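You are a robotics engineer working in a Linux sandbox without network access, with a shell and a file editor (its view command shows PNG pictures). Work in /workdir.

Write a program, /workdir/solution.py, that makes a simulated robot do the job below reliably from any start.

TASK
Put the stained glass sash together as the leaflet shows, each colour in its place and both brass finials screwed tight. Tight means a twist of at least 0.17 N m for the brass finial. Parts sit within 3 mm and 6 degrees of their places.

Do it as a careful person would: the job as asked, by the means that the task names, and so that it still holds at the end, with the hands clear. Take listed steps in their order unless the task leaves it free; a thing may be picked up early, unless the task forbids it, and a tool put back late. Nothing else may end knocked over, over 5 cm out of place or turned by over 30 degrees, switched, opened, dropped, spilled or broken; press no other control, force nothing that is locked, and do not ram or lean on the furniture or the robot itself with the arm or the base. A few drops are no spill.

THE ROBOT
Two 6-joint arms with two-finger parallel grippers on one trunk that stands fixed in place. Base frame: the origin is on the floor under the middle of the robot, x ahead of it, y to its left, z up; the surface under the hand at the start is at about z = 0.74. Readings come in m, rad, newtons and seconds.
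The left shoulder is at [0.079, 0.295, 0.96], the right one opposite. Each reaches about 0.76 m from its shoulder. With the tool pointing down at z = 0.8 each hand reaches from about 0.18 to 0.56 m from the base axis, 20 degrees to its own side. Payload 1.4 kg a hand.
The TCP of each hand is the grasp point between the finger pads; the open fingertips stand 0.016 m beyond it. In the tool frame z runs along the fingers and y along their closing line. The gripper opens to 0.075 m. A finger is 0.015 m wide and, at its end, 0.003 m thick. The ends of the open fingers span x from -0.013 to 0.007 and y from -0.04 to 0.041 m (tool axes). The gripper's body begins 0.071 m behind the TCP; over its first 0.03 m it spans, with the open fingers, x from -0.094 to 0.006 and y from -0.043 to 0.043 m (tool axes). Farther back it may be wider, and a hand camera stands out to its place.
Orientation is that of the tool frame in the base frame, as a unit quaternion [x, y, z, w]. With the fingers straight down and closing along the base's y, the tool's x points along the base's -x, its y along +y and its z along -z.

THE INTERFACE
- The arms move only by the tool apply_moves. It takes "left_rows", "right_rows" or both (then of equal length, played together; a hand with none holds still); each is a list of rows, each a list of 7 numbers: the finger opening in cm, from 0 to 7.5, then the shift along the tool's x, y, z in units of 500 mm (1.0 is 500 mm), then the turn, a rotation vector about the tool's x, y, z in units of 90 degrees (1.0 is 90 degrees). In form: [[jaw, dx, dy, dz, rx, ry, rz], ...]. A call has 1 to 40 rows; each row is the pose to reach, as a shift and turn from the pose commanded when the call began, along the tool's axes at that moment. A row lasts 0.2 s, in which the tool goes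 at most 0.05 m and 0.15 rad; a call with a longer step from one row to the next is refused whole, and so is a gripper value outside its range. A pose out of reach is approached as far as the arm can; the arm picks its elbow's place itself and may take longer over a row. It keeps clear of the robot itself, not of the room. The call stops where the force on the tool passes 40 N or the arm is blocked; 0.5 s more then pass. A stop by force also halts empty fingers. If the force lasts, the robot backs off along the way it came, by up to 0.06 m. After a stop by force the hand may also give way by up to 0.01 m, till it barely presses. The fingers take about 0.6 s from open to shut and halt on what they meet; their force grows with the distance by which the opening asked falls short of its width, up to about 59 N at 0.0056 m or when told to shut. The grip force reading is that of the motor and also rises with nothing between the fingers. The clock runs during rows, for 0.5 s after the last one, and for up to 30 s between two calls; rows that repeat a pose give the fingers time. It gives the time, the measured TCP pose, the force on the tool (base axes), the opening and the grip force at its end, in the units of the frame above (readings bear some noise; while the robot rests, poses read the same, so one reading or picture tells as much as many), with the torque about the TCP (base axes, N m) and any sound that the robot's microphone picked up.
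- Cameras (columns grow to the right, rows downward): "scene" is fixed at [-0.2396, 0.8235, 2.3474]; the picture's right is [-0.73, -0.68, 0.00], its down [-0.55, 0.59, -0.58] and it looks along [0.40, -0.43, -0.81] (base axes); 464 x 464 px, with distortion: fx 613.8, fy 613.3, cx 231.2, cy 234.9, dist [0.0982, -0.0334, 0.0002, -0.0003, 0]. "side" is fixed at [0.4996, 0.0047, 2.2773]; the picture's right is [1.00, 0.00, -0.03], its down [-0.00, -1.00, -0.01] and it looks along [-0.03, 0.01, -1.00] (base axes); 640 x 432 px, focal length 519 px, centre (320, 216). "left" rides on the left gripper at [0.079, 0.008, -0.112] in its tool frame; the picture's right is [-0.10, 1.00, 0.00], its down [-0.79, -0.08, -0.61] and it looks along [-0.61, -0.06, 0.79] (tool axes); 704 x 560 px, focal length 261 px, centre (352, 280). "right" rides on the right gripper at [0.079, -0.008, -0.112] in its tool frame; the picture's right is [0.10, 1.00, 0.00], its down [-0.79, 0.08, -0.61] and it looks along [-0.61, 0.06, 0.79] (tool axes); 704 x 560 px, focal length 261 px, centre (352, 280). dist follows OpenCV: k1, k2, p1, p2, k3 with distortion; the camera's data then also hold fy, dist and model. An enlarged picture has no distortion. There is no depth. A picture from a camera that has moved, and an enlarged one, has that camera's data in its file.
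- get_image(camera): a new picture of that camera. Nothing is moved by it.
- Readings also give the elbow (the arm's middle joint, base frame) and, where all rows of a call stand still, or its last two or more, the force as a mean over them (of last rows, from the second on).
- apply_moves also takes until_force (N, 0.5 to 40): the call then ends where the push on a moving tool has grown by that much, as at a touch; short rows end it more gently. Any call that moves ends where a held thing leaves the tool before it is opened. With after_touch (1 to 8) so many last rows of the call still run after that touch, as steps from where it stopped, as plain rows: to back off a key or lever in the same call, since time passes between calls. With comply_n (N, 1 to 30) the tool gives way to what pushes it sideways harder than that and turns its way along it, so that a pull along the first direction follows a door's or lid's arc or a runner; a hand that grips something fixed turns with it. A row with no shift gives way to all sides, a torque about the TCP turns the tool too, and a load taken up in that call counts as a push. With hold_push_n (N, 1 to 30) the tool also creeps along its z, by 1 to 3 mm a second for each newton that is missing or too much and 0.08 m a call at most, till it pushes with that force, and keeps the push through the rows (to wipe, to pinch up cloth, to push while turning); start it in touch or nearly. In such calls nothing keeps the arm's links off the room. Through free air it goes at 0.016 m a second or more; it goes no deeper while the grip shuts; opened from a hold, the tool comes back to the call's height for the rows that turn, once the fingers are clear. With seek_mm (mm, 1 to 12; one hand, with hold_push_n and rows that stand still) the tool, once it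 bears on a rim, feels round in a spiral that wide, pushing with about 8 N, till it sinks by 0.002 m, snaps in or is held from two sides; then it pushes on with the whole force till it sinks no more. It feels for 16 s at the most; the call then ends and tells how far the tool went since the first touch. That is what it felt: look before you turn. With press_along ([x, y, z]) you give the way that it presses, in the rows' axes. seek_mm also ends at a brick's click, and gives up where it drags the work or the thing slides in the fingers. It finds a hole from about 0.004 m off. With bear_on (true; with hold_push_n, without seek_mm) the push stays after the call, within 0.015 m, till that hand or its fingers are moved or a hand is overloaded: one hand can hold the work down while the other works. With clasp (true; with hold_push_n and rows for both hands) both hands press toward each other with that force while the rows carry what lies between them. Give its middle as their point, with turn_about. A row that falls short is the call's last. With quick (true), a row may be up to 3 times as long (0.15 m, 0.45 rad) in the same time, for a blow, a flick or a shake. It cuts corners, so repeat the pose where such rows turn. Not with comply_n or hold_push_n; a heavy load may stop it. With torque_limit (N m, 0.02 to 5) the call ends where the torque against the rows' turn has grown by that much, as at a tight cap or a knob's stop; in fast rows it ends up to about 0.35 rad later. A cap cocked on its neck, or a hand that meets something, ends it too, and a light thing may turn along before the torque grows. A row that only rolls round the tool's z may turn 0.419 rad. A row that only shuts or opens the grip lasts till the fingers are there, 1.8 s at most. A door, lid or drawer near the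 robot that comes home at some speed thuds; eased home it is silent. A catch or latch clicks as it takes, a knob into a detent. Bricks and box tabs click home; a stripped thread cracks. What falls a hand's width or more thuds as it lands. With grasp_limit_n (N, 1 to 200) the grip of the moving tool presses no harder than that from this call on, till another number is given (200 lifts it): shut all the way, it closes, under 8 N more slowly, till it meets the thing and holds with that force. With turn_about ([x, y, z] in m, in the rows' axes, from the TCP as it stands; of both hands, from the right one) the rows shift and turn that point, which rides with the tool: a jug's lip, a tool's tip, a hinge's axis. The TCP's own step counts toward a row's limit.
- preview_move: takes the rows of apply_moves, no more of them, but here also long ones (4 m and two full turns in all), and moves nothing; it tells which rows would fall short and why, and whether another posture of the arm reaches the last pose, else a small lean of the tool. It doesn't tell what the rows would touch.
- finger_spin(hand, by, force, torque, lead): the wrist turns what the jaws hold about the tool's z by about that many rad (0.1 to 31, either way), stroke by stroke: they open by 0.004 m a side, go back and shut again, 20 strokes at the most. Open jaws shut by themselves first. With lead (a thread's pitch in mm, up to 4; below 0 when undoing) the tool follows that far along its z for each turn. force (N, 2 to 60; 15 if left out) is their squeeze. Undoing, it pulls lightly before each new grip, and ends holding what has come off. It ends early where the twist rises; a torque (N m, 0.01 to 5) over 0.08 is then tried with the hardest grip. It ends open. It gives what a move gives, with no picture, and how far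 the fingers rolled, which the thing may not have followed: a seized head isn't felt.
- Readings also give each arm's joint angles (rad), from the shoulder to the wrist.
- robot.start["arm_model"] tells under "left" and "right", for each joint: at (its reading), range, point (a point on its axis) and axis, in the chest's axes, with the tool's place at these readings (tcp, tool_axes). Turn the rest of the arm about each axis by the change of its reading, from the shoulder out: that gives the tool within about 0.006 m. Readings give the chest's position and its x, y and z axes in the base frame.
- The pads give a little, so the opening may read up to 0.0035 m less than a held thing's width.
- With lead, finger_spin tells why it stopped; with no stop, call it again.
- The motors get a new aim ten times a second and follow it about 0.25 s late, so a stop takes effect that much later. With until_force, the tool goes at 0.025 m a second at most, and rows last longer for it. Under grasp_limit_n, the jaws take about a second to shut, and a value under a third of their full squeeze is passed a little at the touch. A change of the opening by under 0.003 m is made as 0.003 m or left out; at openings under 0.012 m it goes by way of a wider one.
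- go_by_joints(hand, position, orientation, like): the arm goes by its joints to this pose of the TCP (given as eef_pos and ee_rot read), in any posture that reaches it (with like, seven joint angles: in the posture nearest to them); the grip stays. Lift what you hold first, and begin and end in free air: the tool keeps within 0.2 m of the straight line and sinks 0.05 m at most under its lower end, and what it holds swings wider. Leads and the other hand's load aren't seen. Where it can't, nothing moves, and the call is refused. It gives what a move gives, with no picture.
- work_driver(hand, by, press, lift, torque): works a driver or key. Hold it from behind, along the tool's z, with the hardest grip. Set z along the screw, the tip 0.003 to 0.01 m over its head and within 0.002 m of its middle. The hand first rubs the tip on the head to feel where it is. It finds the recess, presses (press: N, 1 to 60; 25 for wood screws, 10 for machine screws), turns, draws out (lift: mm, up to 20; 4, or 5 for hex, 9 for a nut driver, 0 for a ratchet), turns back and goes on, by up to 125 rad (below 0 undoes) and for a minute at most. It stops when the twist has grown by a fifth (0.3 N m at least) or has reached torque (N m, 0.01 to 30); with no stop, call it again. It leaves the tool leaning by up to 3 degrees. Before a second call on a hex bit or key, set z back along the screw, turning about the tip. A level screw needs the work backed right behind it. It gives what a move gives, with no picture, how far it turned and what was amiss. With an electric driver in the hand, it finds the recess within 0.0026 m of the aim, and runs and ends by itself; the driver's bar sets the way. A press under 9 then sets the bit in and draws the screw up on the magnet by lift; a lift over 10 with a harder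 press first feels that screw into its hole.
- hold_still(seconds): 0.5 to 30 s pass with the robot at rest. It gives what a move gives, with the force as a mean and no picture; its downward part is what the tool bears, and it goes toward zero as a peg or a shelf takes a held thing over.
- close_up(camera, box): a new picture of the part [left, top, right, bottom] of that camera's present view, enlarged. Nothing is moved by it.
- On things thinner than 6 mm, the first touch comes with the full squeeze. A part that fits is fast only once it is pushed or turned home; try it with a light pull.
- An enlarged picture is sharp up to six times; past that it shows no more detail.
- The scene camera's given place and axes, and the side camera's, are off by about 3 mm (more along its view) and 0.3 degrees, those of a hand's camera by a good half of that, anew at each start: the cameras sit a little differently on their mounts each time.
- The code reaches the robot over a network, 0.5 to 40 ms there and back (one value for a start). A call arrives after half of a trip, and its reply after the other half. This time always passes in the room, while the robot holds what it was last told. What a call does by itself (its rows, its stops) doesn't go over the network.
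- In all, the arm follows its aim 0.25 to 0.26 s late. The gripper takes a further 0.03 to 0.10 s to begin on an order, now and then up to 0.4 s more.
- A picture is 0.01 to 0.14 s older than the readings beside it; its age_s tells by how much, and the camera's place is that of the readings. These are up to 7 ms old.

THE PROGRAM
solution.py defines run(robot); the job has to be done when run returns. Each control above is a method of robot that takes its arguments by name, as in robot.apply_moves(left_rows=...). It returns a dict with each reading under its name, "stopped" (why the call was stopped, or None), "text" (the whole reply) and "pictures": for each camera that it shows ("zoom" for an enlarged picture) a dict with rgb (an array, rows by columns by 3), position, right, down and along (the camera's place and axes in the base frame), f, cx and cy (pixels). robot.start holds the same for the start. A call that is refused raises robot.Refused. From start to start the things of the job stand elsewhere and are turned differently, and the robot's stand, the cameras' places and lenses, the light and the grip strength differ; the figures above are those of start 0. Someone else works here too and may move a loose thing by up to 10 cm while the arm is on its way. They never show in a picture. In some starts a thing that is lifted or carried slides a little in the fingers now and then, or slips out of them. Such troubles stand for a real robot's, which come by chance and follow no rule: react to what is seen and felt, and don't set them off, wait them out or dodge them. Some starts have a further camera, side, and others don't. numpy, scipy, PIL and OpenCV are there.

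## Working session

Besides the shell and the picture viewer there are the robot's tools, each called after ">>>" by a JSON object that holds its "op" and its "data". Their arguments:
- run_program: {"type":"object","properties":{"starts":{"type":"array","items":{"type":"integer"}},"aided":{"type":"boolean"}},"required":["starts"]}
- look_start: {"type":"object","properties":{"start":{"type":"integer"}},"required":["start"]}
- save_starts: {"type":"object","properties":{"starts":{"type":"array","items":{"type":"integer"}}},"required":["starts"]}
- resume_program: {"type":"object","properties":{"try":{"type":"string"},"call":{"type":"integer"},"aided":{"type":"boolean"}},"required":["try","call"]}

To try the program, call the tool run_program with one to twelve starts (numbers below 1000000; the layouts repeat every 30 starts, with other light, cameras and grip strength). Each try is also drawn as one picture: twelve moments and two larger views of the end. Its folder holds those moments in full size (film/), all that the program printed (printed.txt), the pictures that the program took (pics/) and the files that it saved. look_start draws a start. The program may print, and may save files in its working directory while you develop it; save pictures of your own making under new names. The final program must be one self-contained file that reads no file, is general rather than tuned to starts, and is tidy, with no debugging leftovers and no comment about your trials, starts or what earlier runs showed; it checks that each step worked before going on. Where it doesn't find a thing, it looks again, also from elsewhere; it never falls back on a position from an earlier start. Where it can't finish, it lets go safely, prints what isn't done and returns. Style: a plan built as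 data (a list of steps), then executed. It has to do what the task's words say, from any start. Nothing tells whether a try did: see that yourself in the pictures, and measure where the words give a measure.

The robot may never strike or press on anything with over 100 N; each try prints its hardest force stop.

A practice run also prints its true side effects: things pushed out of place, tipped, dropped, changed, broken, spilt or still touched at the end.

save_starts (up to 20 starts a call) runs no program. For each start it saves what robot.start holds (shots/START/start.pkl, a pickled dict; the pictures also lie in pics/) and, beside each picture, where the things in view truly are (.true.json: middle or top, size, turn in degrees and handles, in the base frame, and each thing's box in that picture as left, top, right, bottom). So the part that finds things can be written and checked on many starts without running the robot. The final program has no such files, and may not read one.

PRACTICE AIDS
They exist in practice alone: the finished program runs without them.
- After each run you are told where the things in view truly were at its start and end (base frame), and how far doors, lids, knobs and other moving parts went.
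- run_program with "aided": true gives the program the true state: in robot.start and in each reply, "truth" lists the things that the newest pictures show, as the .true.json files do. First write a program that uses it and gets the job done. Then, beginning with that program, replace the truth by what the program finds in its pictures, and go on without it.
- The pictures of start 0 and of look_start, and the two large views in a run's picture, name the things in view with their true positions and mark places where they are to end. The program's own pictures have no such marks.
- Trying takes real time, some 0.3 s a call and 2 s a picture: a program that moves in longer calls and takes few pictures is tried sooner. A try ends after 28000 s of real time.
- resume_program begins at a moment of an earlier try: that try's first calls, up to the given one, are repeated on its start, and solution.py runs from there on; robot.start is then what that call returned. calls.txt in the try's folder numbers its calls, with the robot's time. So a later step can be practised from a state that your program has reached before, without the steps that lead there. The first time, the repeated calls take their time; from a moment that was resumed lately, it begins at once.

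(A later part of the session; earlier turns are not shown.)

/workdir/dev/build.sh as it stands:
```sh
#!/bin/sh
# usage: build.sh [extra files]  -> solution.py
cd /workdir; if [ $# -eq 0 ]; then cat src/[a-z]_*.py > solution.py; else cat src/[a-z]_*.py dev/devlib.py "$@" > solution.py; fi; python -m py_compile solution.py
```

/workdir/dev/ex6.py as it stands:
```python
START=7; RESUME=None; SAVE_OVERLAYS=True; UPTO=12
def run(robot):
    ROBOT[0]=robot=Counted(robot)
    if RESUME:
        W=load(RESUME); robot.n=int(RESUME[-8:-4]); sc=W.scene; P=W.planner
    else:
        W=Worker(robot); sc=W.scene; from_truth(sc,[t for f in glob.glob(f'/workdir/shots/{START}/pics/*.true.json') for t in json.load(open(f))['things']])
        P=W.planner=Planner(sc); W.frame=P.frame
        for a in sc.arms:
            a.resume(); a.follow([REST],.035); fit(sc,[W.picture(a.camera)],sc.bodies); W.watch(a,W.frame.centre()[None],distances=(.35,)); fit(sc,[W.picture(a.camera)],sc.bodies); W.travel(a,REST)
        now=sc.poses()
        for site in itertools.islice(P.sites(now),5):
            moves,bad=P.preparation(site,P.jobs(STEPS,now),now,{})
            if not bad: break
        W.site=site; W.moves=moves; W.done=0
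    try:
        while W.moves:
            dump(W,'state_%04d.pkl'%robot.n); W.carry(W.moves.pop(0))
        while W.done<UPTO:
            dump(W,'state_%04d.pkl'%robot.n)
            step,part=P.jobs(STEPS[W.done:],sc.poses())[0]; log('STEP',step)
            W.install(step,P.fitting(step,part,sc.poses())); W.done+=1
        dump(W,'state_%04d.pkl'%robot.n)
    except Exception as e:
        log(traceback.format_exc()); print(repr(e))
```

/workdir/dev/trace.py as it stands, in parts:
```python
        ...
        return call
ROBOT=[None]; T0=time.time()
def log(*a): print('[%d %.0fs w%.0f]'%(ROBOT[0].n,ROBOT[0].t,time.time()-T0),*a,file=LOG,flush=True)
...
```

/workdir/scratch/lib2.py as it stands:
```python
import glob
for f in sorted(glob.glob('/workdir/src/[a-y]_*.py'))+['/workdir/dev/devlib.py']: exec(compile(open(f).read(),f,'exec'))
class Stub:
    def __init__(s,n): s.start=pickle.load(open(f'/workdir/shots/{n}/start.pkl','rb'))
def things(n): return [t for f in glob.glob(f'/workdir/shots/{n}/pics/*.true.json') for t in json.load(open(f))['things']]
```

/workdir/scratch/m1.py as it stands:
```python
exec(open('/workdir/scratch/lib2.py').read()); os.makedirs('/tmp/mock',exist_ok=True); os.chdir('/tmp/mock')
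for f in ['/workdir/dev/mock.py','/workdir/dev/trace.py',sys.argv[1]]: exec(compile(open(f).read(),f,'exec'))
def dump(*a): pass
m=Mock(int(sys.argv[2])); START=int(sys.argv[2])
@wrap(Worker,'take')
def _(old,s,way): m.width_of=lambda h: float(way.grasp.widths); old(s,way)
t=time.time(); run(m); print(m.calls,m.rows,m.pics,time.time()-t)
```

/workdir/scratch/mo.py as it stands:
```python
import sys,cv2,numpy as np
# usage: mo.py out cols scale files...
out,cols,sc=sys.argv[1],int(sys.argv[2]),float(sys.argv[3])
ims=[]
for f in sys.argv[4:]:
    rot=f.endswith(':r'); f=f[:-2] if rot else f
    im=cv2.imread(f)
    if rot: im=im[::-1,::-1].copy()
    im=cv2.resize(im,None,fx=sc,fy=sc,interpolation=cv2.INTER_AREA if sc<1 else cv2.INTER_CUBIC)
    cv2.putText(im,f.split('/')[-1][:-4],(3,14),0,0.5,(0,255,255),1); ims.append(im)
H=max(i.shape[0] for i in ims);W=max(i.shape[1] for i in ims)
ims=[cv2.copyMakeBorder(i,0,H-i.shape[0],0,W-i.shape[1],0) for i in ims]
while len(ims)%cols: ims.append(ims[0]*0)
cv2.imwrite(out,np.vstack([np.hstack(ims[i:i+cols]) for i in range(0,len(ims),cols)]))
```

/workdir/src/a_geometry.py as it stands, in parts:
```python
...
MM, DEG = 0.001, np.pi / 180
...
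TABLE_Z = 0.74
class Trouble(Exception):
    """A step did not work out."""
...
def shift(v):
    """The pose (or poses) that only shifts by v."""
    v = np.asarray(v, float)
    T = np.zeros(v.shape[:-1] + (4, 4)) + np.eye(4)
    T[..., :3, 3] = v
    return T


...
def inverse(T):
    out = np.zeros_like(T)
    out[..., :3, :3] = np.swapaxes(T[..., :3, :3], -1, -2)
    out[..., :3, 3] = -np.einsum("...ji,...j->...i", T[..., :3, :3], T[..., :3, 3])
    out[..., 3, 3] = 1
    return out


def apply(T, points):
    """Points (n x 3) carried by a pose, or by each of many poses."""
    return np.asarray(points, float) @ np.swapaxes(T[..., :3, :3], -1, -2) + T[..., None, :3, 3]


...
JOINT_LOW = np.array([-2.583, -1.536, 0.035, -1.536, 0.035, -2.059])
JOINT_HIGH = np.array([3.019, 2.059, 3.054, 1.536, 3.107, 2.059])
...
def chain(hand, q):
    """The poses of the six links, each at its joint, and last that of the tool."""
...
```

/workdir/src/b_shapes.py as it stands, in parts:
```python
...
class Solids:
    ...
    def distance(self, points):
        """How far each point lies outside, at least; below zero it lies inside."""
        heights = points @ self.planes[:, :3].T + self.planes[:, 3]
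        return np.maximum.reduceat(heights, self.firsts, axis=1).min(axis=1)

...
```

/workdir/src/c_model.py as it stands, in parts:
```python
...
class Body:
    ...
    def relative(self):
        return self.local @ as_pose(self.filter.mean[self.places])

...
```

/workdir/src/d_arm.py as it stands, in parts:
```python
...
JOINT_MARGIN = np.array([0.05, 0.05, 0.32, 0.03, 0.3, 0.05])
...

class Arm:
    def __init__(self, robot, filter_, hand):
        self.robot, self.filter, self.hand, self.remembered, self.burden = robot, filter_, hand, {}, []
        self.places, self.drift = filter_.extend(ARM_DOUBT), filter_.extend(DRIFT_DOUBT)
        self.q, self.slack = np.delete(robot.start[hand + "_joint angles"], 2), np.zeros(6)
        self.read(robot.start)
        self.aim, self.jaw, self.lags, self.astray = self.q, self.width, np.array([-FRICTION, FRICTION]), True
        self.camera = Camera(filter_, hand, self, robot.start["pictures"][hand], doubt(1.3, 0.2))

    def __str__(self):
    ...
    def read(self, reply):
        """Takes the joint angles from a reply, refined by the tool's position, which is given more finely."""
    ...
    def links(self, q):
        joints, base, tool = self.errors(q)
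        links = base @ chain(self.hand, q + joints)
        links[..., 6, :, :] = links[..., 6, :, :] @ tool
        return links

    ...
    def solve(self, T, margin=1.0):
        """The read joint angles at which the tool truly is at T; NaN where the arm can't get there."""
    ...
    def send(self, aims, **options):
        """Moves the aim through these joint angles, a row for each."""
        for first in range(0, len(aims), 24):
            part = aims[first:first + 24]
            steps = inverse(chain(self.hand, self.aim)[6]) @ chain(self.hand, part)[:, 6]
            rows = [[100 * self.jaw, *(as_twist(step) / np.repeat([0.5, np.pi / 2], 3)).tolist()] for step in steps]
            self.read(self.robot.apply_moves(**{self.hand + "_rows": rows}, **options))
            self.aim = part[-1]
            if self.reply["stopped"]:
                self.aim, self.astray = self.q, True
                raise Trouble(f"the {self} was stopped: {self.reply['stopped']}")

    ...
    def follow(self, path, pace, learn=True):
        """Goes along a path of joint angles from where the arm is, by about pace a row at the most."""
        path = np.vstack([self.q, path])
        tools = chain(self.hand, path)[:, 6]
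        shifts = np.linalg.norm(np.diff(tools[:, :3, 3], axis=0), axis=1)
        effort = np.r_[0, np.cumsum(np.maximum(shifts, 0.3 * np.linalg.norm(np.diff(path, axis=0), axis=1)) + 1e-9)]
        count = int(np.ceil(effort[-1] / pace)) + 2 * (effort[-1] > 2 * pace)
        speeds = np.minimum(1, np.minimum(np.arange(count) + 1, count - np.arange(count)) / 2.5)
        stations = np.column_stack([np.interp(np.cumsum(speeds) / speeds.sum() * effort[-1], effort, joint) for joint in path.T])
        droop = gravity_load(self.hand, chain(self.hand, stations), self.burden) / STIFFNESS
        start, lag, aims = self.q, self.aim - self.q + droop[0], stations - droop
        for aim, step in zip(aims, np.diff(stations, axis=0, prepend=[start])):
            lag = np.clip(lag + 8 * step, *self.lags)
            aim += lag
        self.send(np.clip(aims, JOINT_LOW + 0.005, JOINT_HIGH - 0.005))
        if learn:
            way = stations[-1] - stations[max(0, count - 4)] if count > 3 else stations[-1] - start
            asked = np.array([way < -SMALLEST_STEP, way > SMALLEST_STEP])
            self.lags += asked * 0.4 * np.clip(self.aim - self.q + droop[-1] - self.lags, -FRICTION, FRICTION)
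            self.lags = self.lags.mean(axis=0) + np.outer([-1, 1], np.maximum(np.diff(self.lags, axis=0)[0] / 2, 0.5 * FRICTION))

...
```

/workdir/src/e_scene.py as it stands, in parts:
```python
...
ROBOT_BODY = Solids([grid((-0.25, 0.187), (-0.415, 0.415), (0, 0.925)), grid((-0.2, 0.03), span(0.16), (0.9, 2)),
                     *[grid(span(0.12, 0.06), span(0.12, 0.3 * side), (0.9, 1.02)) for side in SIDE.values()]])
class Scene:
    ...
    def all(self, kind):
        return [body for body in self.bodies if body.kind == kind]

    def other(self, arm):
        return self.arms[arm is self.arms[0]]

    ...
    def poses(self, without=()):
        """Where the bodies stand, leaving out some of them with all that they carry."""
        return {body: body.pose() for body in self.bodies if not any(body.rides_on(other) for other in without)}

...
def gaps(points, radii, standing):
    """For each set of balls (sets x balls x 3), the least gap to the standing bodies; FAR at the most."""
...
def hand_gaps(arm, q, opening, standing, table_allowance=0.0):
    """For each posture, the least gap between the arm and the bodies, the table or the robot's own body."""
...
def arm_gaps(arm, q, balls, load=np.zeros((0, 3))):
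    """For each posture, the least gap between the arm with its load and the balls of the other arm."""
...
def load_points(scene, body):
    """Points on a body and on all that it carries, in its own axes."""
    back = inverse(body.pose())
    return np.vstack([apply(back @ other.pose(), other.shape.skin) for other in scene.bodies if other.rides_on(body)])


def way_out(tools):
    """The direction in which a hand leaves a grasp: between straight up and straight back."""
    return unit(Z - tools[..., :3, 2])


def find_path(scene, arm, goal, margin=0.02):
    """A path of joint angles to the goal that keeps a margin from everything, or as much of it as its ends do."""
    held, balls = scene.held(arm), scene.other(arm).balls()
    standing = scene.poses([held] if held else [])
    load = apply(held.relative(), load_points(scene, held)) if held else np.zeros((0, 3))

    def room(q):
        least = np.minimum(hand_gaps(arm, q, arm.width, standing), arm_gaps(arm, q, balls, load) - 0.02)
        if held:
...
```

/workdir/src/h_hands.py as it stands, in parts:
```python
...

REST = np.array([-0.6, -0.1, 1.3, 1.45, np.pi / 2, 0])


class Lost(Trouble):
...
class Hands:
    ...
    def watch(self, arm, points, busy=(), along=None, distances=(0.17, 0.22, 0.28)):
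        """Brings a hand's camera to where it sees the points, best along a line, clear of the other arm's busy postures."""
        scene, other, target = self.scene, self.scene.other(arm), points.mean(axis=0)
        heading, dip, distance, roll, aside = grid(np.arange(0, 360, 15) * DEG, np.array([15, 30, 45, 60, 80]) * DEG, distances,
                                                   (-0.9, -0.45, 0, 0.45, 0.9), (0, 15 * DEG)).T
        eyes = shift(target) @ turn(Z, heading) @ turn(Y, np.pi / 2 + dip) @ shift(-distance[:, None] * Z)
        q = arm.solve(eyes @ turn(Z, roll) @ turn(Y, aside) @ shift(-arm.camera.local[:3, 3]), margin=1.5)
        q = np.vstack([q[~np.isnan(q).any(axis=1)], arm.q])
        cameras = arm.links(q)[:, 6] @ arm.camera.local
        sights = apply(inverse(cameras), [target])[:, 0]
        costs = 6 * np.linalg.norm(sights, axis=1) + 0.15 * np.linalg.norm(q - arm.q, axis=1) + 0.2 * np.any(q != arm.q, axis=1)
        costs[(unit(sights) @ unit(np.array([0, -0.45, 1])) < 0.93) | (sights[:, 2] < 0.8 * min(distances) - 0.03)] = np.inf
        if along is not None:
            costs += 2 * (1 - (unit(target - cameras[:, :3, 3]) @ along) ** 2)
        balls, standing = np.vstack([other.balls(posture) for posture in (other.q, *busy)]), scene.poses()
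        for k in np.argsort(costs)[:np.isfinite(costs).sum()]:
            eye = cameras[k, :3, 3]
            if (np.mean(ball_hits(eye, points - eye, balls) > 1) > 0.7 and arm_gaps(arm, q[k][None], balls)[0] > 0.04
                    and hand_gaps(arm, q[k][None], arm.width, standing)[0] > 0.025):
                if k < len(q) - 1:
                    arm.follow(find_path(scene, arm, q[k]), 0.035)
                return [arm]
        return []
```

```bash
cd /workdir && python - <<'EOF'
s=open('src/e_scene.py').read()
i=s.index('def find_path')
s=s[:i]+'''def shortest_route(nodes, checked, is_open):
    """The shortest route from the first node to the second; a leg is checked only once a route takes it."""
    lengths = cdist(nodes, nodes) + 0.1
    for _ in range(80):
        for leg, free in checked.items():
            lengths[leg] = lengths[leg[::-1]] = lengths[leg] if free else 0
        before = dijkstra(lengths, indices=1, return_predecessors=True)[1]
        if before[0] < 0:
            break
        route = [0]
        while route[-1] != 1:
            route.append(before[route[-1]])
        for leg in zip(route, route[1:]):
            if leg not in checked:
                checked[leg] = is_open(*nodes[list(leg)])
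            if not checked[leg]:
                break
        else:
            return nodes[route]
    return None


def find_path(scene, arm, goal):
    """A path of joint angles to the goal that keeps a margin from everything, or as much of it as its ends do."""
    held, balls, random = scene.held(arm), scene.other(arm).balls(), np.random.default_rng(0)
    standing = scene.poses([held] if held else [])
    load = apply(held.relative(), load_points(scene, held)) if held else np.zeros((0, 3))

    def room(q):
        least = np.minimum(hand_gaps(arm, q, arm.width, standing), arm_gaps(arm, q, balls, load) - 0.02)
        if held:
            points = apply(arm.links(q)[:, 6], load)
            own = ROBOT_BODY.distance(points.reshape(-1, 3)).reshape(len(q), -1).min(axis=1)
            least = np.min([least, gaps(points, 0, standing), own, points[..., 2].min(axis=1) - TABLE_Z], axis=0)
        return least

    def line(a, b):
        return np.linspace(a, b, int(np.abs(b - a) @ [30, 30, 25, 18, 18, 10]) + 2)[1:]

    def is_free(q):
        needed = np.min([room_there + 0.06 * np.linalg.norm(q - end, axis=1) for end, room_there in ends], axis=0)
        return room(q) > np.minimum(margin, needed)

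    def scatter(middles, spread):
        samples = middles + spread * random.normal(size=middles.shape) * [0.7, 0.7, 0.7, 0.7, 0.5, 0.7]
        return np.clip(samples, JOINT_LOW + JOINT_MARGIN, JOINT_HIGH - JOINT_MARGIN)

    def climb(q):
        for spread in np.linspace(0.04, 0.16, 9):
            near = scatter(np.tile(q, (30, 1)), spread)
            q = near[np.argmax(8 * room(near) + arm.links(near)[:, 6, 2, 3])]
            yield q

    nodes = np.array([arm.q, goal])
    ends, tools = list(zip(nodes, room(nodes) - 2 * MM)), arm.links(nodes)[:, 6]
    more = np.vstack([arm.solve(shift(length * way) @ tools) for length in (0.03, 0.06, 0.12) for way in (Z, way_out(tools))])
    for margin in (0.02, 0.012, 0.006):
        checked = {}
        for spread in (0.15, 0.3, 0.5):
            more = more[~np.isnan(more).any(axis=1)]
            nodes = np.vstack([nodes, more[is_free(more)] if len(more) else more])
            route = shortest_route(nodes, checked, lambda a, b: is_free(line(a, b)).all())
            if route is not None:
                return np.vstack([line(a, b) for a, b in zip(route, route[1:])])
            middles = arm.q + random.uniform(size=(30, 1)) * (goal - arm.q) - spread * np.array([0, 1, 0.3, 0, 0, 0])
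            more = np.vstack([*climb(arm.q), *climb(goal), scatter(middles, spread)])
        nodes = nodes[:2]
    raise Trouble(f"the {arm} finds no free way")
'''
open('src/e_scene.py','w').write(s)
EOF
OMP_NUM_THREADS=1 python scratch/m1.py /workdir/dev/ex6.py 7 > scratch/mock.txt 2>&1; grep -v -e look -e settle scratch/mock.txt | cut -c1-180 | tail -70
```

```text
[151 0s w25] take blue pane left hand grasp [ -2.   0.  69.   0. 155.   0.]  at [40.7 26.8 77.8]
[159 0s w26]   width 4.0 force 0
[171 0s w26]   lower from [  1.06  -0.16 142.75  -0.01  -0.3   -0.06]
[176 0s w26]      (1.0 -0.3 143.6) (1.1 -0.4 139.1) (1.5 -0.3 137.0) (1.3 -0.6 136.6) (0.9 0.2 132.2) [ 0.05 -0.19 -0.01]
[176 0s w26]   lower from [  0.87   0.24 132.19   0.05  -0.19  -0.01]
[191 0s w26]      (0.8 0.2 124.3) (0.8 0.2 116.5) (0.9 0.2 108.6) (0.9 0.3 100.7) (1.0 0.3 92.8) (1.0 0.3 84.9) (1.1 0.2 76.9) (1.2 0.1 69.0) (1.3 -0.0 61.1) (1.4 -0.1 53.2) (1.4 -
[195 0s w26] STEP Step(kind='red pane', x=0, z=26, entry=137, fall=48)
[195 0s w26] take red pane right hand grasp [-13.   0.  70.   0. 160.   0.]  at [ 51.2 -21.9  77.8]
[203 0s w27]   width 4.0 force 0
[216 0s w27]   lower from [  0.99  -0.34 142.48  -0.17  -0.24   0.05]
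[221 0s w27]      (1.2 -0.2 141.5) (1.2 -0.2 141.5) (1.4 -0.1 136.6) (0.8 -1.2 138.0) (0.5 -0.5 133.0) (0.5 -0.5 133.0) (0.5 -0.5 128.6) [-0.23 -0.14  0.04]
[221 0s w27]   lower from [  0.53  -0.54 128.57  -0.23  -0.14   0.04]
[234 0s w27]      (0.6 -0.4 120.2) (0.9 -0.3 111.9) (1.1 -0.3 103.5) (1.4 -0.2 95.2) (0.6 -0.6 86.8) (0.6 -0.7 78.4) (0.6 -0.7 70.0) (0.7 -0.7 61.7) (1.0 -0.6 53.3) (1.2 -0.5 44.9)
[238 0s w27] STEP Step(kind='blue pane', x=-87.4, z=26, entry=137, fall=48)
[238 0s w27] take blue pane right hand grasp [   2.   -0.   69. -176.    0.   39.]  at [ 39.8 -25.5  77.8]
[245 0s w28]   width 4.0 force 0
[258 0s w30]   lower from [ -0.65   0.49 142.29   0.16   0.18   0.02]
[262 0s w30]      (-0.6 0.5 141.6) (-0.7 0.4 137.1) (-1.0 0.3 136.5) (-1.2 0.1 132.0) [0.02 0.27 0.06]
[262 0s w30]   lower from [ -1.18   0.09 131.95   0.02   0.27   0.06]
[276 0s w30]      (-1.3 -0.2 124.0) (-0.6 0.4 116.0) (-0.6 0.5 108.0) (-0.7 0.5 100.0) (-0.8 0.5 91.9) (-1.0 0.3 83.9) (-1.3 0.3 75.9) (-1.5 0.1 67.8) (-0.8 0.7 59.8) (-0.8 0.7 51.
[280 0s w30] STEP Step(kind='cross bar', x=-87.4, z=86.7, entry=76.3, fall=30)
[280 0s w30] take cross bar left hand grasp [ -4.   0.  23.   0. 160.   0.]  at [56.4 14.2 74.7]
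[288 0s w30]   width 20.0 force 0
[293 0s w30]   lower from [-0.01 -0.54 80.79 -0.1  -0.07 -0.04]
[298 0s w30]      (0.3 -0.3 78.7) (0.4 -0.3 76.5) (0.4 -0.3 74.4) (0.4 -0.3 72.1) (0.4 -0.3 70.7) [-0.02 -0.19 -0.04]
[298 0s w30]   lower from [ 0.37 -0.28 70.66 -0.02 -0.19 -0.04]
[304 0s w30]      (0.3 -0.4 61.0) (0.3 -0.4 51.4) (0.3 -0.3 41.8) (0.3 -0.3 32.2) (0.3 -0.3 22.5) (0.3 -0.3 14.3) [-0.09 -0.1  -0.04]
[308 0s w30] STEP Step(kind='cross bar', x=0, z=86.7, entry=76.3, fall=30)
[308 0s w30] take cross bar left hand grasp [ -9.   0.  23.   0. 165.   0.]  at [38.2 15.6 74.7]
[315 0s w31]   width 20.0 force 0
[320 0s w31]   lower from [-0.28 -0.16 80.8  -0.01  0.01 -0.  ]
[325 0s w32]      (0.1 0.0 78.7) (0.1 0.0 76.6) (0.0 -0.0 75.2) (0.1 0.0 73.1) (0.1 0.0 71.1) [ 0.1  -0.22 -0.  ]
[325 0s w32]   lower from [ 0.12  0.04 71.06  0.1  -0.22 -0.  ]
[331 0s w32]      (0.0 -0.0 61.4) (0.0 -0.0 51.8) (0.0 -0.0 42.2) (0.0 0.0 32.6) (0.1 0.0 23.0) (0.2 0.1 18.3) [ 0.01 -0.04 -0.  ]
[335 0s w32] STEP Step(kind='cross bar', x=87.4, z=86.7, entry=76.3, fall=30)
[335 0s w32] take cross bar left hand grasp [   4.   -0.   23. -177.    0.   31.]  at [36.  42.  74.7]
[343 0s w32]   width 20.0 force 0
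[353 0s w34]   lower from [ 0.39  0.17 80.91  0.02 -0.06 -0.  ]
[358 0s w34]      (-0.1 -0.0 78.8) (-0.1 -0.0 76.7) (-0.1 -0.0 74.6) (-0.1 -0.0 72.5) (-0.2 -0.0 70.7) [-0.05  0.14 -0.01]
[358 0s w34]   lower from [-0.15 -0.   70.7  -0.05  0.14 -0.01]
[363 0s w34]      (-0.0 0.1 61.2) (-0.0 0.1 51.7) (-0.1 0.1 42.2) (-0.1 0.1 32.7) (-0.2 0.0 26.4) [ 0.01  0.04 -0.01]
[368 0s w34] STEP Step(kind='yellow pane', x=87.4, z=97.4, entry=65.6, fall=0)
[368 0s w34] take yellow pane left hand grasp [-22.   0.  70.   0. 160.   0.]  at [46.7 27.3 77.8]
[375 0s w34]   width 4.0 force 0
[389 0s w34]   lower from [ 1.1  -0.35 71.56 -0.02 -0.39 -0.06]
[396 0s w34]      (1.1 -0.4 72.4) (1.1 -0.4 67.9) (1.5 -0.3 65.7) (1.2 -0.5 65.3) (1.2 -0.7 60.9) (1.8 0.6 62.8) (0.9 0.2 58.3) [ 0.11 -0.34 -0.01]
[396 0s w34]   lower from [ 0.9   0.21 58.31  0.11 -0.34 -0.01]
[405 0s w34]      (0.8 0.2 50.4) (0.9 0.2 42.5) (0.9 0.2 34.6) (1.0 0.2 26.6) (1.0 0.1 18.8) (1.2 -0.0 10.8) (1.2 -0.1 2.9) (1.4 -0.2 2.1) (1.7 -0.3 0.1) [-0.08 -0.33 -0.07]
[410 0s w34] STEP Step(kind='green pane', x=0, z=97.4, entry=65.6, fall=0)
[410 0s w34] take green pane left hand grasp [-22.   0.  70.   0. 170.   0.]  at [52.7 27.8 77.8]
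[418 0s w34]   width 4.0 force 0
[431 0s w35]   lower from [ 0.34 -0.56 71.17 -0.08 -0.19 -0.03]
[437 0s w35]      (0.9 -0.3 70.0) (1.1 -0.2 68.1) (0.9 -0.3 67.0) (0.9 -0.3 65.9) (0.9 -0.3 64.8) (0.9 -0.3 64.8) (0.9 -0.3 59.7) [ 0.01 -0.37 -0.03]
[437 0s w35]   lower from [ 0.89 -0.29 59.73  0.01 -0.37 -0.03]
[445 0s w35]      (0.8 -0.3 51.2) (0.9 -0.3 42.7) (0.9 -0.3 34.2) (1.0 -0.3 25.7) (1.0 -0.2 17.1) (1.0 -0.2 8.6) (1.1 -0.2 1.5) (1.1 -0.2 1.5) (1.2 -0.2 -2.6) [-0.03 -0.28 -0.03]
[450 0s w35] STEP Step(kind='yellow pane', x=-87.4, z=97.4, entry=65.6, fall=0)
[450 0s w35] take yellow pane right hand grasp [   8.   -0.   69. -176.    0.   39.]  at [ 45.5 -23.7  77.8]
[459 0s w35]   width 4.0 force 0
[475 0s w36]   lower from [-1.18  0.13 71.44  0.12  0.33  0.06]
[480 0s w36]      (-1.4 -0.1 72.4) (-0.6 0.4 67.8) (-0.6 0.4 67.8) (-0.7 0.5 63.2) (-0.7 0.5 62.6) (-0.9 0.3 58.0) [0.13 0.26 0.04]
[480 0s w36]   lower from [-0.92  0.31 58.    0.13  0.26  0.04]
[488 0s w36]      (-1.1 0.1 50.0) (-1.4 -0.1 42.1) (-0.7 0.5 34.1) (-0.7 0.5 26.0) (-0.7 0.5 18.0) (-1.0 0.5 10.0) (-1.3 0.3 2.0) (-1.3 0.3 2.0) (-1.6 0.2 -2.1) [0.07 0.39 0.08]
[493 0s w36] STEP Step(kind='head rail', x=0, z=163, entry=32, fall=0)
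[493 0s w36] take head rail left hand grasp [   1.   -0.   22. -179.    0.   16.]  at [ 27.7 -16.4  75. ]
[502 0s w37]   width 30.0 force 0
[544 0s w40]   lower from [-1.51 -0.99 37.51 -0.24  0.33 -0.01]
[554 0s w40]      (-0.7 -0.7 38.6) (-0.7 -0.8 35.0) (-1.4 -1.3 33.8) (-0.6 -1.0 34.9) (-0.6 -1.1 31.3) (-1.2 -1.6 30.0) (-0.9 -0.5 31.1) (-0.9 -0.5 27.5) (-0.9 -0.6 28.7) (-0.9 -0.
[554 0s w40]   lower from [-0.92 -0.55 25.13 -0.23  0.43 -0.04]
[560 0s w40]      (-0.9 -0.5 18.1) (-0.9 -0.6 11.1) (-1.0 -0.6 4.0) (-1.1 -0.8 2.9) (-1.0 -0.9 2.9) (-1.0 -1.0 -1.1) [-0.33  0.38 -0.04]
565 2478 147 39.787538290023804
```

```bash
cd /workdir && dev/build.sh dev/trace.py dev/ex6.py
```

```text
(no output)
```

>>> {"op": "run_program", "data": {"starts": [7]}}

```text
start 7: the program ran to its end; ended at 144 s after 70 calls; force stops 0; side effects: none; picture: runs/011_start7/film.png
truly, at the start (base frame, m): sash frame middle [0.476, 0.027, 0.837], turned -87.0 degrees; upright bar middle [0.454, 0.458, 0.828], turned -88.0 degrees; upright bar middle [0.524, 0.46, 0.828], turned -88.0 degrees; blue pane middle [0.407, 0.268, 0.778], turned -85.0 degrees; red pane middle [0.512, -0.219, 0.778], turned -73.0 degrees; blue pane middle [0.398, -0.255, 0.778], turned -73.0 degrees; yellow pane middle [0.455, -0.237, 0.778], turned -73.0 degrees; green pane middle [0.527, 0.278, 0.778], turned -85.0 degrees; yellow pane middle [0.467, 0.273, 0.778], turned -85.0 degrees; cross bar middle [0.658, 0.094, 0.747], turned -159.0 degrees; cross bar middle [0.382, 0.156, 0.747], turned -63.0 degrees; cross bar middle [0.564, 0.142, 0.747], turned -88.0 degrees; head rail middle [0.277, -0.164, 0.75], turned 101.0 degrees; brass finial middle [0.297, 0.482, 0.752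], turned 168.0 degrees; brass finial middle [0.362, 0.012, 0.752], turned -32.0 degrees; mullion block middle [0.489, 0.459, 0.751], turned -88.0 degrees
truly, at the end (base frame, m): sash frame middle [0.476, 0.027, 0.837], turned -87.0 degrees; upright bar middle [0.454, 0.458, 0.828], turned -88.0 degrees; upright bar middle [0.524, 0.46, 0.828], turned -88.0 degrees; blue pane middle [0.407, 0.268, 0.778], turned -85.0 degrees; red pane middle [0.512, -0.219, 0.778], turned -73.0 degrees; blue pane middle [0.398, -0.255, 0.778], turned -73.0 degrees; yellow pane middle [0.455, -0.237, 0.778], turned -73.0 degrees; green pane middle [0.527, 0.278, 0.778], turned -85.0 degrees; yellow pane middle [0.467, 0.273, 0.778], turned -85.0 degrees; cross bar middle [0.361, 0.42, 0.747], turned -87.0 degrees; cross bar middle [0.382, 0.156, 0.747], turned -63.0 degrees; cross bar middle [0.564, 0.142, 0.747], turned -88.0 degrees; head rail middle [0.277, -0.164, 0.75], turned 101.0 degrees; brass finial middle [0.323, 0.54, 0.756], turned 124.0 degrees; brass finial middle [0.428, -0.483, 0.756], turned 109.0 degrees; mullion block middle [0.489, 0.459, 0.751], turned -88.0 degrees
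Refused('row 3 steps farther than a row can; nothing moved')
```

```bash
cd /workdir; cut -c1-200 runs/011_start7/log.txt; ls runs/011_start7
```

```text
[12 23s w27] take cross bar left hand grasp [  27.   -0.   21. -169.    0.   62.]  at [65.8  9.4 74.7]
[15 36s w37]   look l cross bar 0.66/0.66 d[ 0.2 -0.3 -0.   0.  -0.   0.2]
[17 38s w39]   look l cross bar 0.63/0.63 d[ 0.  -0.1  0.   0.   0.   0.1]
[20 41s w41]   settle 2 [ 1.6  -0.51  2.1 ] -> [-0.43 -0.74  0.63] [-0.14  0.17  0.03]
[21 42s w42]   width 19.0 force 60
[25 56s w65]   look l cross bar 0.57/0.58 d[-0.1  0.1  0.3  0.2  0.  -0.2]
[31 64s w75]   look l cross bar 0.61/0.61 d[ 0.5  0.1 -0.1  0.  -0.  -0.1]
[31 64s w75] take finial right hand grasp [-10.   0.  11.   0. 110.   0.]  at [36.2  1.2 75.2]
[34 71s w81]   look r finial 0.30/0.34 d[-0.  -0.3  2.2 -0.3 -0.  -0. ]
[36 73s w83]   look r finial 0.34/0.35 d[ 0.   0.5 -1.5 -0.2 -0.   0. ]
[37 74s w84]   settle 0 [-0.46  0.01 -0.36] -> [-0.46  0.01 -0.36] [-0.09 -0.15  0.43]
[38 75s w86]   width 23.5 force 60
[43 94s w119]   look r finial 0.36/0.43 d[-4.9 -0.  -1.5 -0.7  2.2  0. ]
[49 102s w131]   look r finial 0.35/0.35 d[ 1.  -0.   0.  -0.   0.  -0.9]
[49 102s w131] take finial left hand grasp [ -10.   -0.   11. -160.    0.  -83.]  at [29.7 48.2 75.2]
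[53 112s w141]   look l finial 0.35/0.38 d[-0.1 -0.9 -1.9 -3.5 -0.  -0. ]
[55 115s w146]   look l finial 0.32/0.33 d[-0.1  0.2  0.3 -0.4  0.   0. ]
[57 118s w148]   settle 1 [2.27 1.38 1.26] -> [0.73 0.62 0.94] [ 0.09 -0.1  -0.03]
[58 119s w149]   width 23.2 force 60
[62 132s w171]   look l finial 0.28/0.39 d[-2.8 -0.2  6.7  0.1  0.3 -0. ]
[68 139s w182]   look l finial 0.30/0.26 d[-0.4  0.5  0.   0.  -0.  -1. ]
[68 139s w182] take frame left hand grasp [  1.   0.  29.   0. 180.   0.]  at [47.6  2.7 83.7]
[70 140s w189] Traceback (most recent call last):
  File "solution.py", line 1594, in run
    dump(W,'state_%04d.pkl'%robot.n); W.carry(W.moves.pop(0))
                                      ~~~~~~~^^^^^^^^^^^^^^^^
  File "solution.py", line 1401, in carry
    self.take(way)
    ~~~~~~~~~^^^^^
  File "solution.py", line 1549, in <lambda>
    old=getattr(cls,name); setattr(cls,name,lambda s,*a,**k: f(old,s,*a,**k)); return f
                                                             ~^^^^^^^^^^^^^^
  File "solution.py", line 1566, in _
    log('take',way.body,way.arm,'grasp',tw(way.grasp.poses).round(0),'rough' if way.grasp.rough else '','at',way.body.centre().round(3)*100); old(s,way); log('  width %.1f force %.0f'%(way.arm.width*1
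                                                                                                                                              ~~~^^^^^^^
  File "solution.py", line 1371, in take
    self.travel(arm, arm.solve(backed_off(body.pose() @ grasp.poses, 0.045)))
    ~~~~~~~~~~~^^^^^^^^^^^^^^^^^^^^^^^^^^^^^^^^^^^^^^^^^^^^^^^^^^^^^^^^^^^^^^
  File "solution.py", line 1049, in travel
    arm.follow(find_path(self.scene, arm, goal), 0.025 if self.scene.held(arm) else 0.035)
    ~~~~~~~~~~^^^^^^^^^^^^^^^^^^^^^^^^^^^^^^^^^^^^^^^^^^^^^^^^^^^^^^^^^^^^^^^^^^^^^^^^^^^^
  File "solution.py", line 664, in follow
    self.send(np.clip(aims, JOINT_LOW + 0.005, JOINT_HIGH - 0.005))
    ~~~~~~~~~^^^^^^^^^^^^^^^^^^^^^^^^^^^^^^^^^^^^^^^^^^^^^^^^^^^^^^
  File "solution.py", line 636, in send
    self.read(self.robot.apply_moves(**{self.hand + "_rows": rows}, **options))
              ~~~~~~~~~~~~~~~~~~~~~~^^^^^^^^^^^^^^^^^^^^^^^^^^^^^^^^^^^^^^^^^^
  File "solution.py", line 1528, in call
    s.n+=1; r=f(**k); s.t=r.get('t',s.t); s.last=r
              ~^^^^^
           ~~~~~~~~~~~~^^
Refused: row 3 steps farther than a row can; nothing moved

calls.txt
film
film.png
log.txt
o0015_0.jpg
o0017_0.jpg
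o0025_0.jpg
o0031_0.jpg
o0034_0.jpg
o0036_0.jpg
o0043_0.jpg
o0049_0.jpg
o0053_0.jpg
o0055_0.jpg
o0062_0.jpg
o0068_0.jpg
pics
printed.txt
solution.py
state_0012.pkl
state_0031.pkl
state_0049.pkl
state_0068.pkl
```

```bash
cd /workdir && python scratch/mo.py scratch/a.png 3 0.6 runs/011_start7/o00{34,36,43,49,53,62}_0.jpg
```

```text
(no output)
```

View /workdir/scratch/a.png

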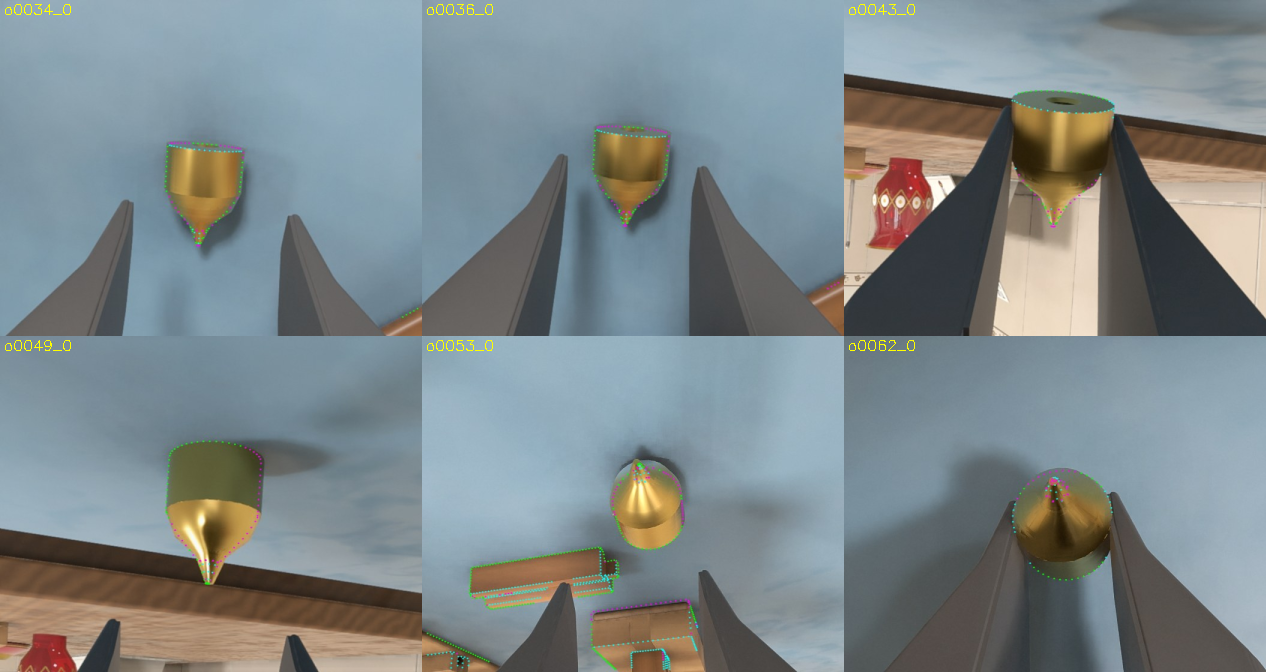

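```bash
cd /workdir && cat > scratch/sub.py <<'EOF'
def sub(f,a,b,c=1):
    f='/workdir/'+f; s=open(f).read(); assert a in s,(f,a); open(f,'w').write(s.replace(a,b) if c==0 else s.replace(a,b,c))
EOF
python - <<'EOF'
exec(open('/workdir/scratch/sub.py').read())
sub('src/d_arm.py','''        for first in range(0, len(aims), 24):
            part = aims[first:first + 24]
''','''        starts = np.vstack([self.aim, aims[:-1]])
        counts = np.ceil(strides(self.hand, np.vstack([self.aim, aims])) / 0.047).astype(int)
        aims = np.vstack([np.linspace(start, aim, count + 1)[1:] for start, aim, count in zip(starts, aims, counts)])
        for part in np.array_split(aims, (len(aims) + 39) // 40):
''')
sub('src/d_arm.py','''        tools = chain(self.hand, path)[:, 6]
        shifts = np.linalg.norm(np.diff(tools[:, :3, 3], axis=0), axis=1)
        effort = np.r_[0, np.cumsum(np.maximum(shifts, 0.3 * np.linalg.norm(np.diff(path, axis=0), axis=1)) + 1e-9)]
''','''        effort = np.r_[0, np.cumsum(strides(self.hand, path))]
''')
sub('src/d_arm.py','''class Arm:
''','''def strides(hand, path):
    """The length of each step of a path of joint angles, with a turn of 3 rad counting as a metre."""
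    tools = chain(hand, path)[:, 6]
    steps = inverse(tools[:-1]) @ tools[1:]
    turns = np.maximum(Rotation.from_matrix(steps[:, :3, :3]).magnitude(), np.abs(np.diff(path, axis=0)).max(axis=1))
    return np.maximum(np.linalg.norm(steps[:, :3, 3], axis=1), turns / 3) + 1e-9


class Arm:
''')
sub('src/h_hands.py','arm.follow(find_path(self.scene, arm, goal), 0.025 if self.scene.held(arm) else 0.035)','arm.follow(find_path(self.scene, arm, goal), TRAVEL_PACE)')
sub('src/h_hands.py','arm.follow(find_path(scene, arm, q[k]), 0.035)','arm.follow(find_path(scene, arm, q[k]), TRAVEL_PACE)')
sub('src/h_hands.py','''np.pi / 2, 0])
''','''np.pi / 2, 0])
TRAVEL_PACE = 0.042
''')
sub('dev/trace.py','''s.n+=1; r=f(**k); s.t=r.get('t',s.t); s.last=r''','''s.n+=1; w=time.time(); r=f(**k); s.t=r.get('t',s.t); s.last=r; a=STATS.setdefault(name,[0,0,0]); a[0]+=1; a[1]+=round(time.time()-w,2); a[2]+=len(k.get('left_rows') or k.get('right_rows') or [])''')
sub('dev/trace.py','ROBOT=[None]','STATS={}; ROBOT=[None]')
sub('dev/ex6.py','''print(repr(e))''','''print(repr(e))
    log(STATS,'cpu',time.process_time())''')
sub('dev/ex6.py','RESUME=None',"RESUME='/workdir/runs/011_start7/state_0068.pkl'")
sub('dev/ex6.py',"UPTO=12","UPTO=3")
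EOF
dev/build.sh dev/trace.py dev/ex6.py
```

```text
(no output)
```

>>> {"op": "resume_program", "data": {"try": "011_start7", "call": 68}}

```text
start 7: the program ran to its end; ended at 273 s after 78 calls; force stops 0; side effects: or mullion is still touched; picture: runs/012_start7/film.png
truly, at the start (base frame, m): sash frame middle [0.476, 0.027, 0.837], turned -87.0 degrees; upright bar middle [0.454, 0.458, 0.828], turned -88.0 degrees; upright bar middle [0.524, 0.46, 0.828], turned -88.0 degrees; blue pane middle [0.407, 0.268, 0.778], turned -85.0 degrees; red pane middle [0.512, -0.219, 0.778], turned -73.0 degrees; blue pane middle [0.398, -0.255, 0.778], turned -73.0 degrees; yellow pane middle [0.455, -0.237, 0.778], turned -73.0 degrees; green pane middle [0.527, 0.278, 0.778], turned -85.0 degrees; yellow pane middle [0.467, 0.273, 0.778], turned -85.0 degrees; cross bar middle [0.658, 0.094, 0.747], turned -159.0 degrees; cross bar middle [0.382, 0.156, 0.747], turned -63.0 degrees; cross bar middle [0.564, 0.142, 0.747], turned -88.0 degrees; head rail middle [0.277, -0.164, 0.75], turned 101.0 degrees; brass finial middle [0.297, 0.482, 0.752], turned 168.0 degrees; brass finial middle [0.362, 0.012, 0.752], turned -32.0 degrees; mullion block middle [0.489, 0.459, 0.751], turned -88.0 degrees
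truly, at the end (base frame, m): sash frame middle [0.354, -0.024, 0.837], turned -70.0 degrees; upright bar middle [0.339, 0.017, 0.831], turned 111.0 degrees; upright bar middle [0.463, 0.254, 0.841], turned 93.0 degrees; blue pane middle [0.404, 0.269, 0.778], turned -86.0 degrees; red pane middle [0.512, -0.219, 0.778], turned -73.0 degrees; blue pane middle [0.398, -0.255, 0.778], turned -73.0 degrees; yellow pane middle [0.455, -0.237, 0.778], turned -73.0 degrees; green pane middle [0.524, 0.277, 0.778], turned -86.0 degrees; yellow pane middle [0.46, 0.273, 0.778], turned -86.0 degrees; cross bar middle [0.361, 0.42, 0.747], turned -87.0 degrees; cross bar middle [0.382, 0.156, 0.747], turned -63.0 degrees; cross bar middle [0.564, 0.142, 0.747], turned -88.0 degrees; head rail middle [0.277, -0.164, 0.75], turned 101.0 degrees; brass finial middle [0.323, 0.54, 0.756], turned 124.0 degrees; brass finial middle [0.428, -0.483, 0.756], turned 109.0 degrees; pane rack middle [0.464, 0.273, 0.75], turned -86.0 degrees
Trouble('the blue pane has been moved')
```

```bash
cd /workdir; cut -c1-260 runs/012_start7/log.txt | grep -v -e '^  File' -e '^    ' 
```

```text
[68 0s w130] take frame left hand grasp [  1.   0.  29.   0. 180.   0.]  at [47.6  2.7 83.7]
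[71 152s w142]   look l frame 0.71/0.71 d[-0.2  0.3  0.1 -0.  -0.  -0. ]
[73 154s w145]   look l frame 0.71/0.71 d[ 0.1 -0.3  0.2 -0.   0.   0. ]
[76 157s w147]   settle 2 [-1.   -0.09 -2.26] -> [ 0.12 -1.1   0.57] [-0.1   0.03 -0.26]
[77 158s w148]   width 39.8 force 60
[85 176s w164]   look l frame 0.72/0.72 d[ 1.   1.   0.1 -0.1 -0.1 -0.3]
[85 176s w164] STEP Step(kind='upright', x=-43.7, z=9, entry=17, fall=0)
[85 176s w164] take upright left hand grasp [   0.    0.  115. -176.    0.   39.]  at [45.4 45.7 82.8]
[88 187s w177]   look l upright 0.58/0.58 d[ 0.2 -0.2 -0.  -0.1 -0.1 -0.2]
[90 190s w179]   look l upright 0.48/0.48 d[ 0.1  0.  -0.   0.  -0.1 -0.1]
[91 191s w181]   settle 0 [-0.39 -0.3  -0.19] -> [-0.39 -0.3  -0.19] [ 0.07 -0.09 -0.14]
[92 192s w182]   width 23.2 force 60
[95 201s w199]   look l upright 0.63/0.64 d[-0.3 -0.3  0.5 -0.2  0.4 -0.2]; frame 0.71/0.71 d[-0.2 -0.3 -0.1 -0.2 -0.  -0. ]
[98 206s w205]   settle 3 [ -1.24  -0.52 -15.03] -> [ 0.06 -0.33  1.04] [ 0.19 -0.12  0.86]
[99 206s w206]   look l upright 0.61 d[ 0.2  0.   0.   0.  -0.  -0.1]; frame 0.64 d[ 0.   0.2 -0.   0.  -0.  -0. ]
[100 208s w207]   settle 1 [ 0.77 -0.13  0.68] -> [-0.02 -0.21  1.26] [-0.07 -0.02  0.11]
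[101 208s w208]   look l upright 0.59 d[ 0.1  0.   0.   0.  -0.  -0.1]; frame 0.66 d[ 0.  -0.4 -0.1 -0.1  0.  -0. ]
[106 211s w213]   settle 5 [-0.88 -0.84  1.06] -> [ 0.14 -0.68  0.78] [-0.28  0.06  0.01]
[107 211s w214]   look l upright 0.57 d[ 0.5  0.   0.   0.  -0.2 -0.1]; frame 0.47 d[-0.4  0.3  0.   0.   0.1  0. ]
[108 212s w215]   settle 1 [ 0.77 -0.07  0.94] -> [ 0.36 -0.22  0.73] [-0.2   0.05  0.11]
[109 212s w216]   look l upright 0.58 d[ 0.4  0.   0.  -0.  -0.1 -0.1]; frame 0.59 d[-0.1  0.2  0.  -0.  -0.   0. ]
[109 212s w216]   lower from [ 0.51  0.57 20.21 -0.13 -0.36 -0.22]
[113 216s w220]      (-0.3 0.9 17.5) (-0.0 0.2 15.9) (1.0 0.4 13.1) (0.4 0.1 10.5) [ 0.02 -0.   -0.01]
[113 216s w220]   lower from [ 0.36  0.12 10.51  0.02 -0.   -0.01]
[114 218s w223]      (0.5 0.2 0.1) [ 0.1  -0.08  0.  ]
[118 221s w227]   look l upright 0.63 d[-0.2  0.  -0.2  0.   0.2 -0.2]
[118 221s w227] STEP Step(kind='upright', x=43.7, z=9, entry=17, fall=0)
[118 221s w227] take upright left hand grasp [   0.    0.  115. -176.    0.   39.]  at [52.4 46.  82.8]
[121 233s w239]   look l upright 0.57/0.57 d[ 0.  -0.1 -0.  -0.  -0.1 -0.1]
[123 235s w241]   look l upright 0.52/0.51 d[ 0.  -0.   0.   0.  -0.1 -0.1]
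[124 236s w242]   settle 0 [-0.02 -0.23 -0.91] -> [-0.02 -0.23 -0.91] [0.21 0.18 0.08]
[125 237s w243]   width 23.2 force 60
[128 246s w258]   look l upright 0.60/0.60 d[-0.7 -0.2  0.7 -0.2  0.6 -0.2]; frame 0.74/0.74 d[-0.2 -0.2 -0.  -0.   0.   0. ]
[132 253s w265]   settle 4 [ -3.44  -0.82 -17.57] -> [-0.2  -0.21  0.07] [ 0.2  -0.05 -0.17]
[133 253s w266]   look l upright 0.54 d[ 0.1 -0.   0.  -0.  -0.  -0.1]; frame 0.70 d[-0.1 -0.   0.1  0.  -0.  -0. ]
[133 253s w267]   lower from [-0.1  -0.37 20.81  0.09  0.18  0.13]
[138 257s w274]      (-1.7 0.2 21.2) (-1.0 1.5 15.0) (0.1 1.0 12.7) (0.0 1.0 12.8) (-0.3 0.4 7.6) [ 0.07 -0.03  0.03]
[138 257s w274]   lower from [-0.27  0.37  7.62  0.07 -0.03  0.03]
[139 259s w276]      (0.2 0.6 0.1) [ 0.1  -0.06  0.03]
[143 262s w282]   look l upright 0.62 d[ 0.3  0.3 -0.2 -0.   0.1  0.7]
[143 262s w282] STEP Step(kind='blue pane', x=87.4, z=26, entry=137, fall=48)
[143 262s w282] take blue pane left hand grasp [ -2.   0.  69.   0. 155.   0.]  at [40.7 26.8 77.8]
[146 273s w299]   look l blue pane 0.28/0.57 d[ 0.4 -0.1  0.  -0.1  0.2 -0.2]
[146 273s w299] Traceback (most recent call last):
<run_path>.Trouble: the blue pane has been moved

[146 273s w299] {'apply_moves': [61, 129.57, 369], 'close_up': [14, 13.160000000000002, 0], 'get_image': [3, 2.13, 0]} cpu 25.629368315
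```

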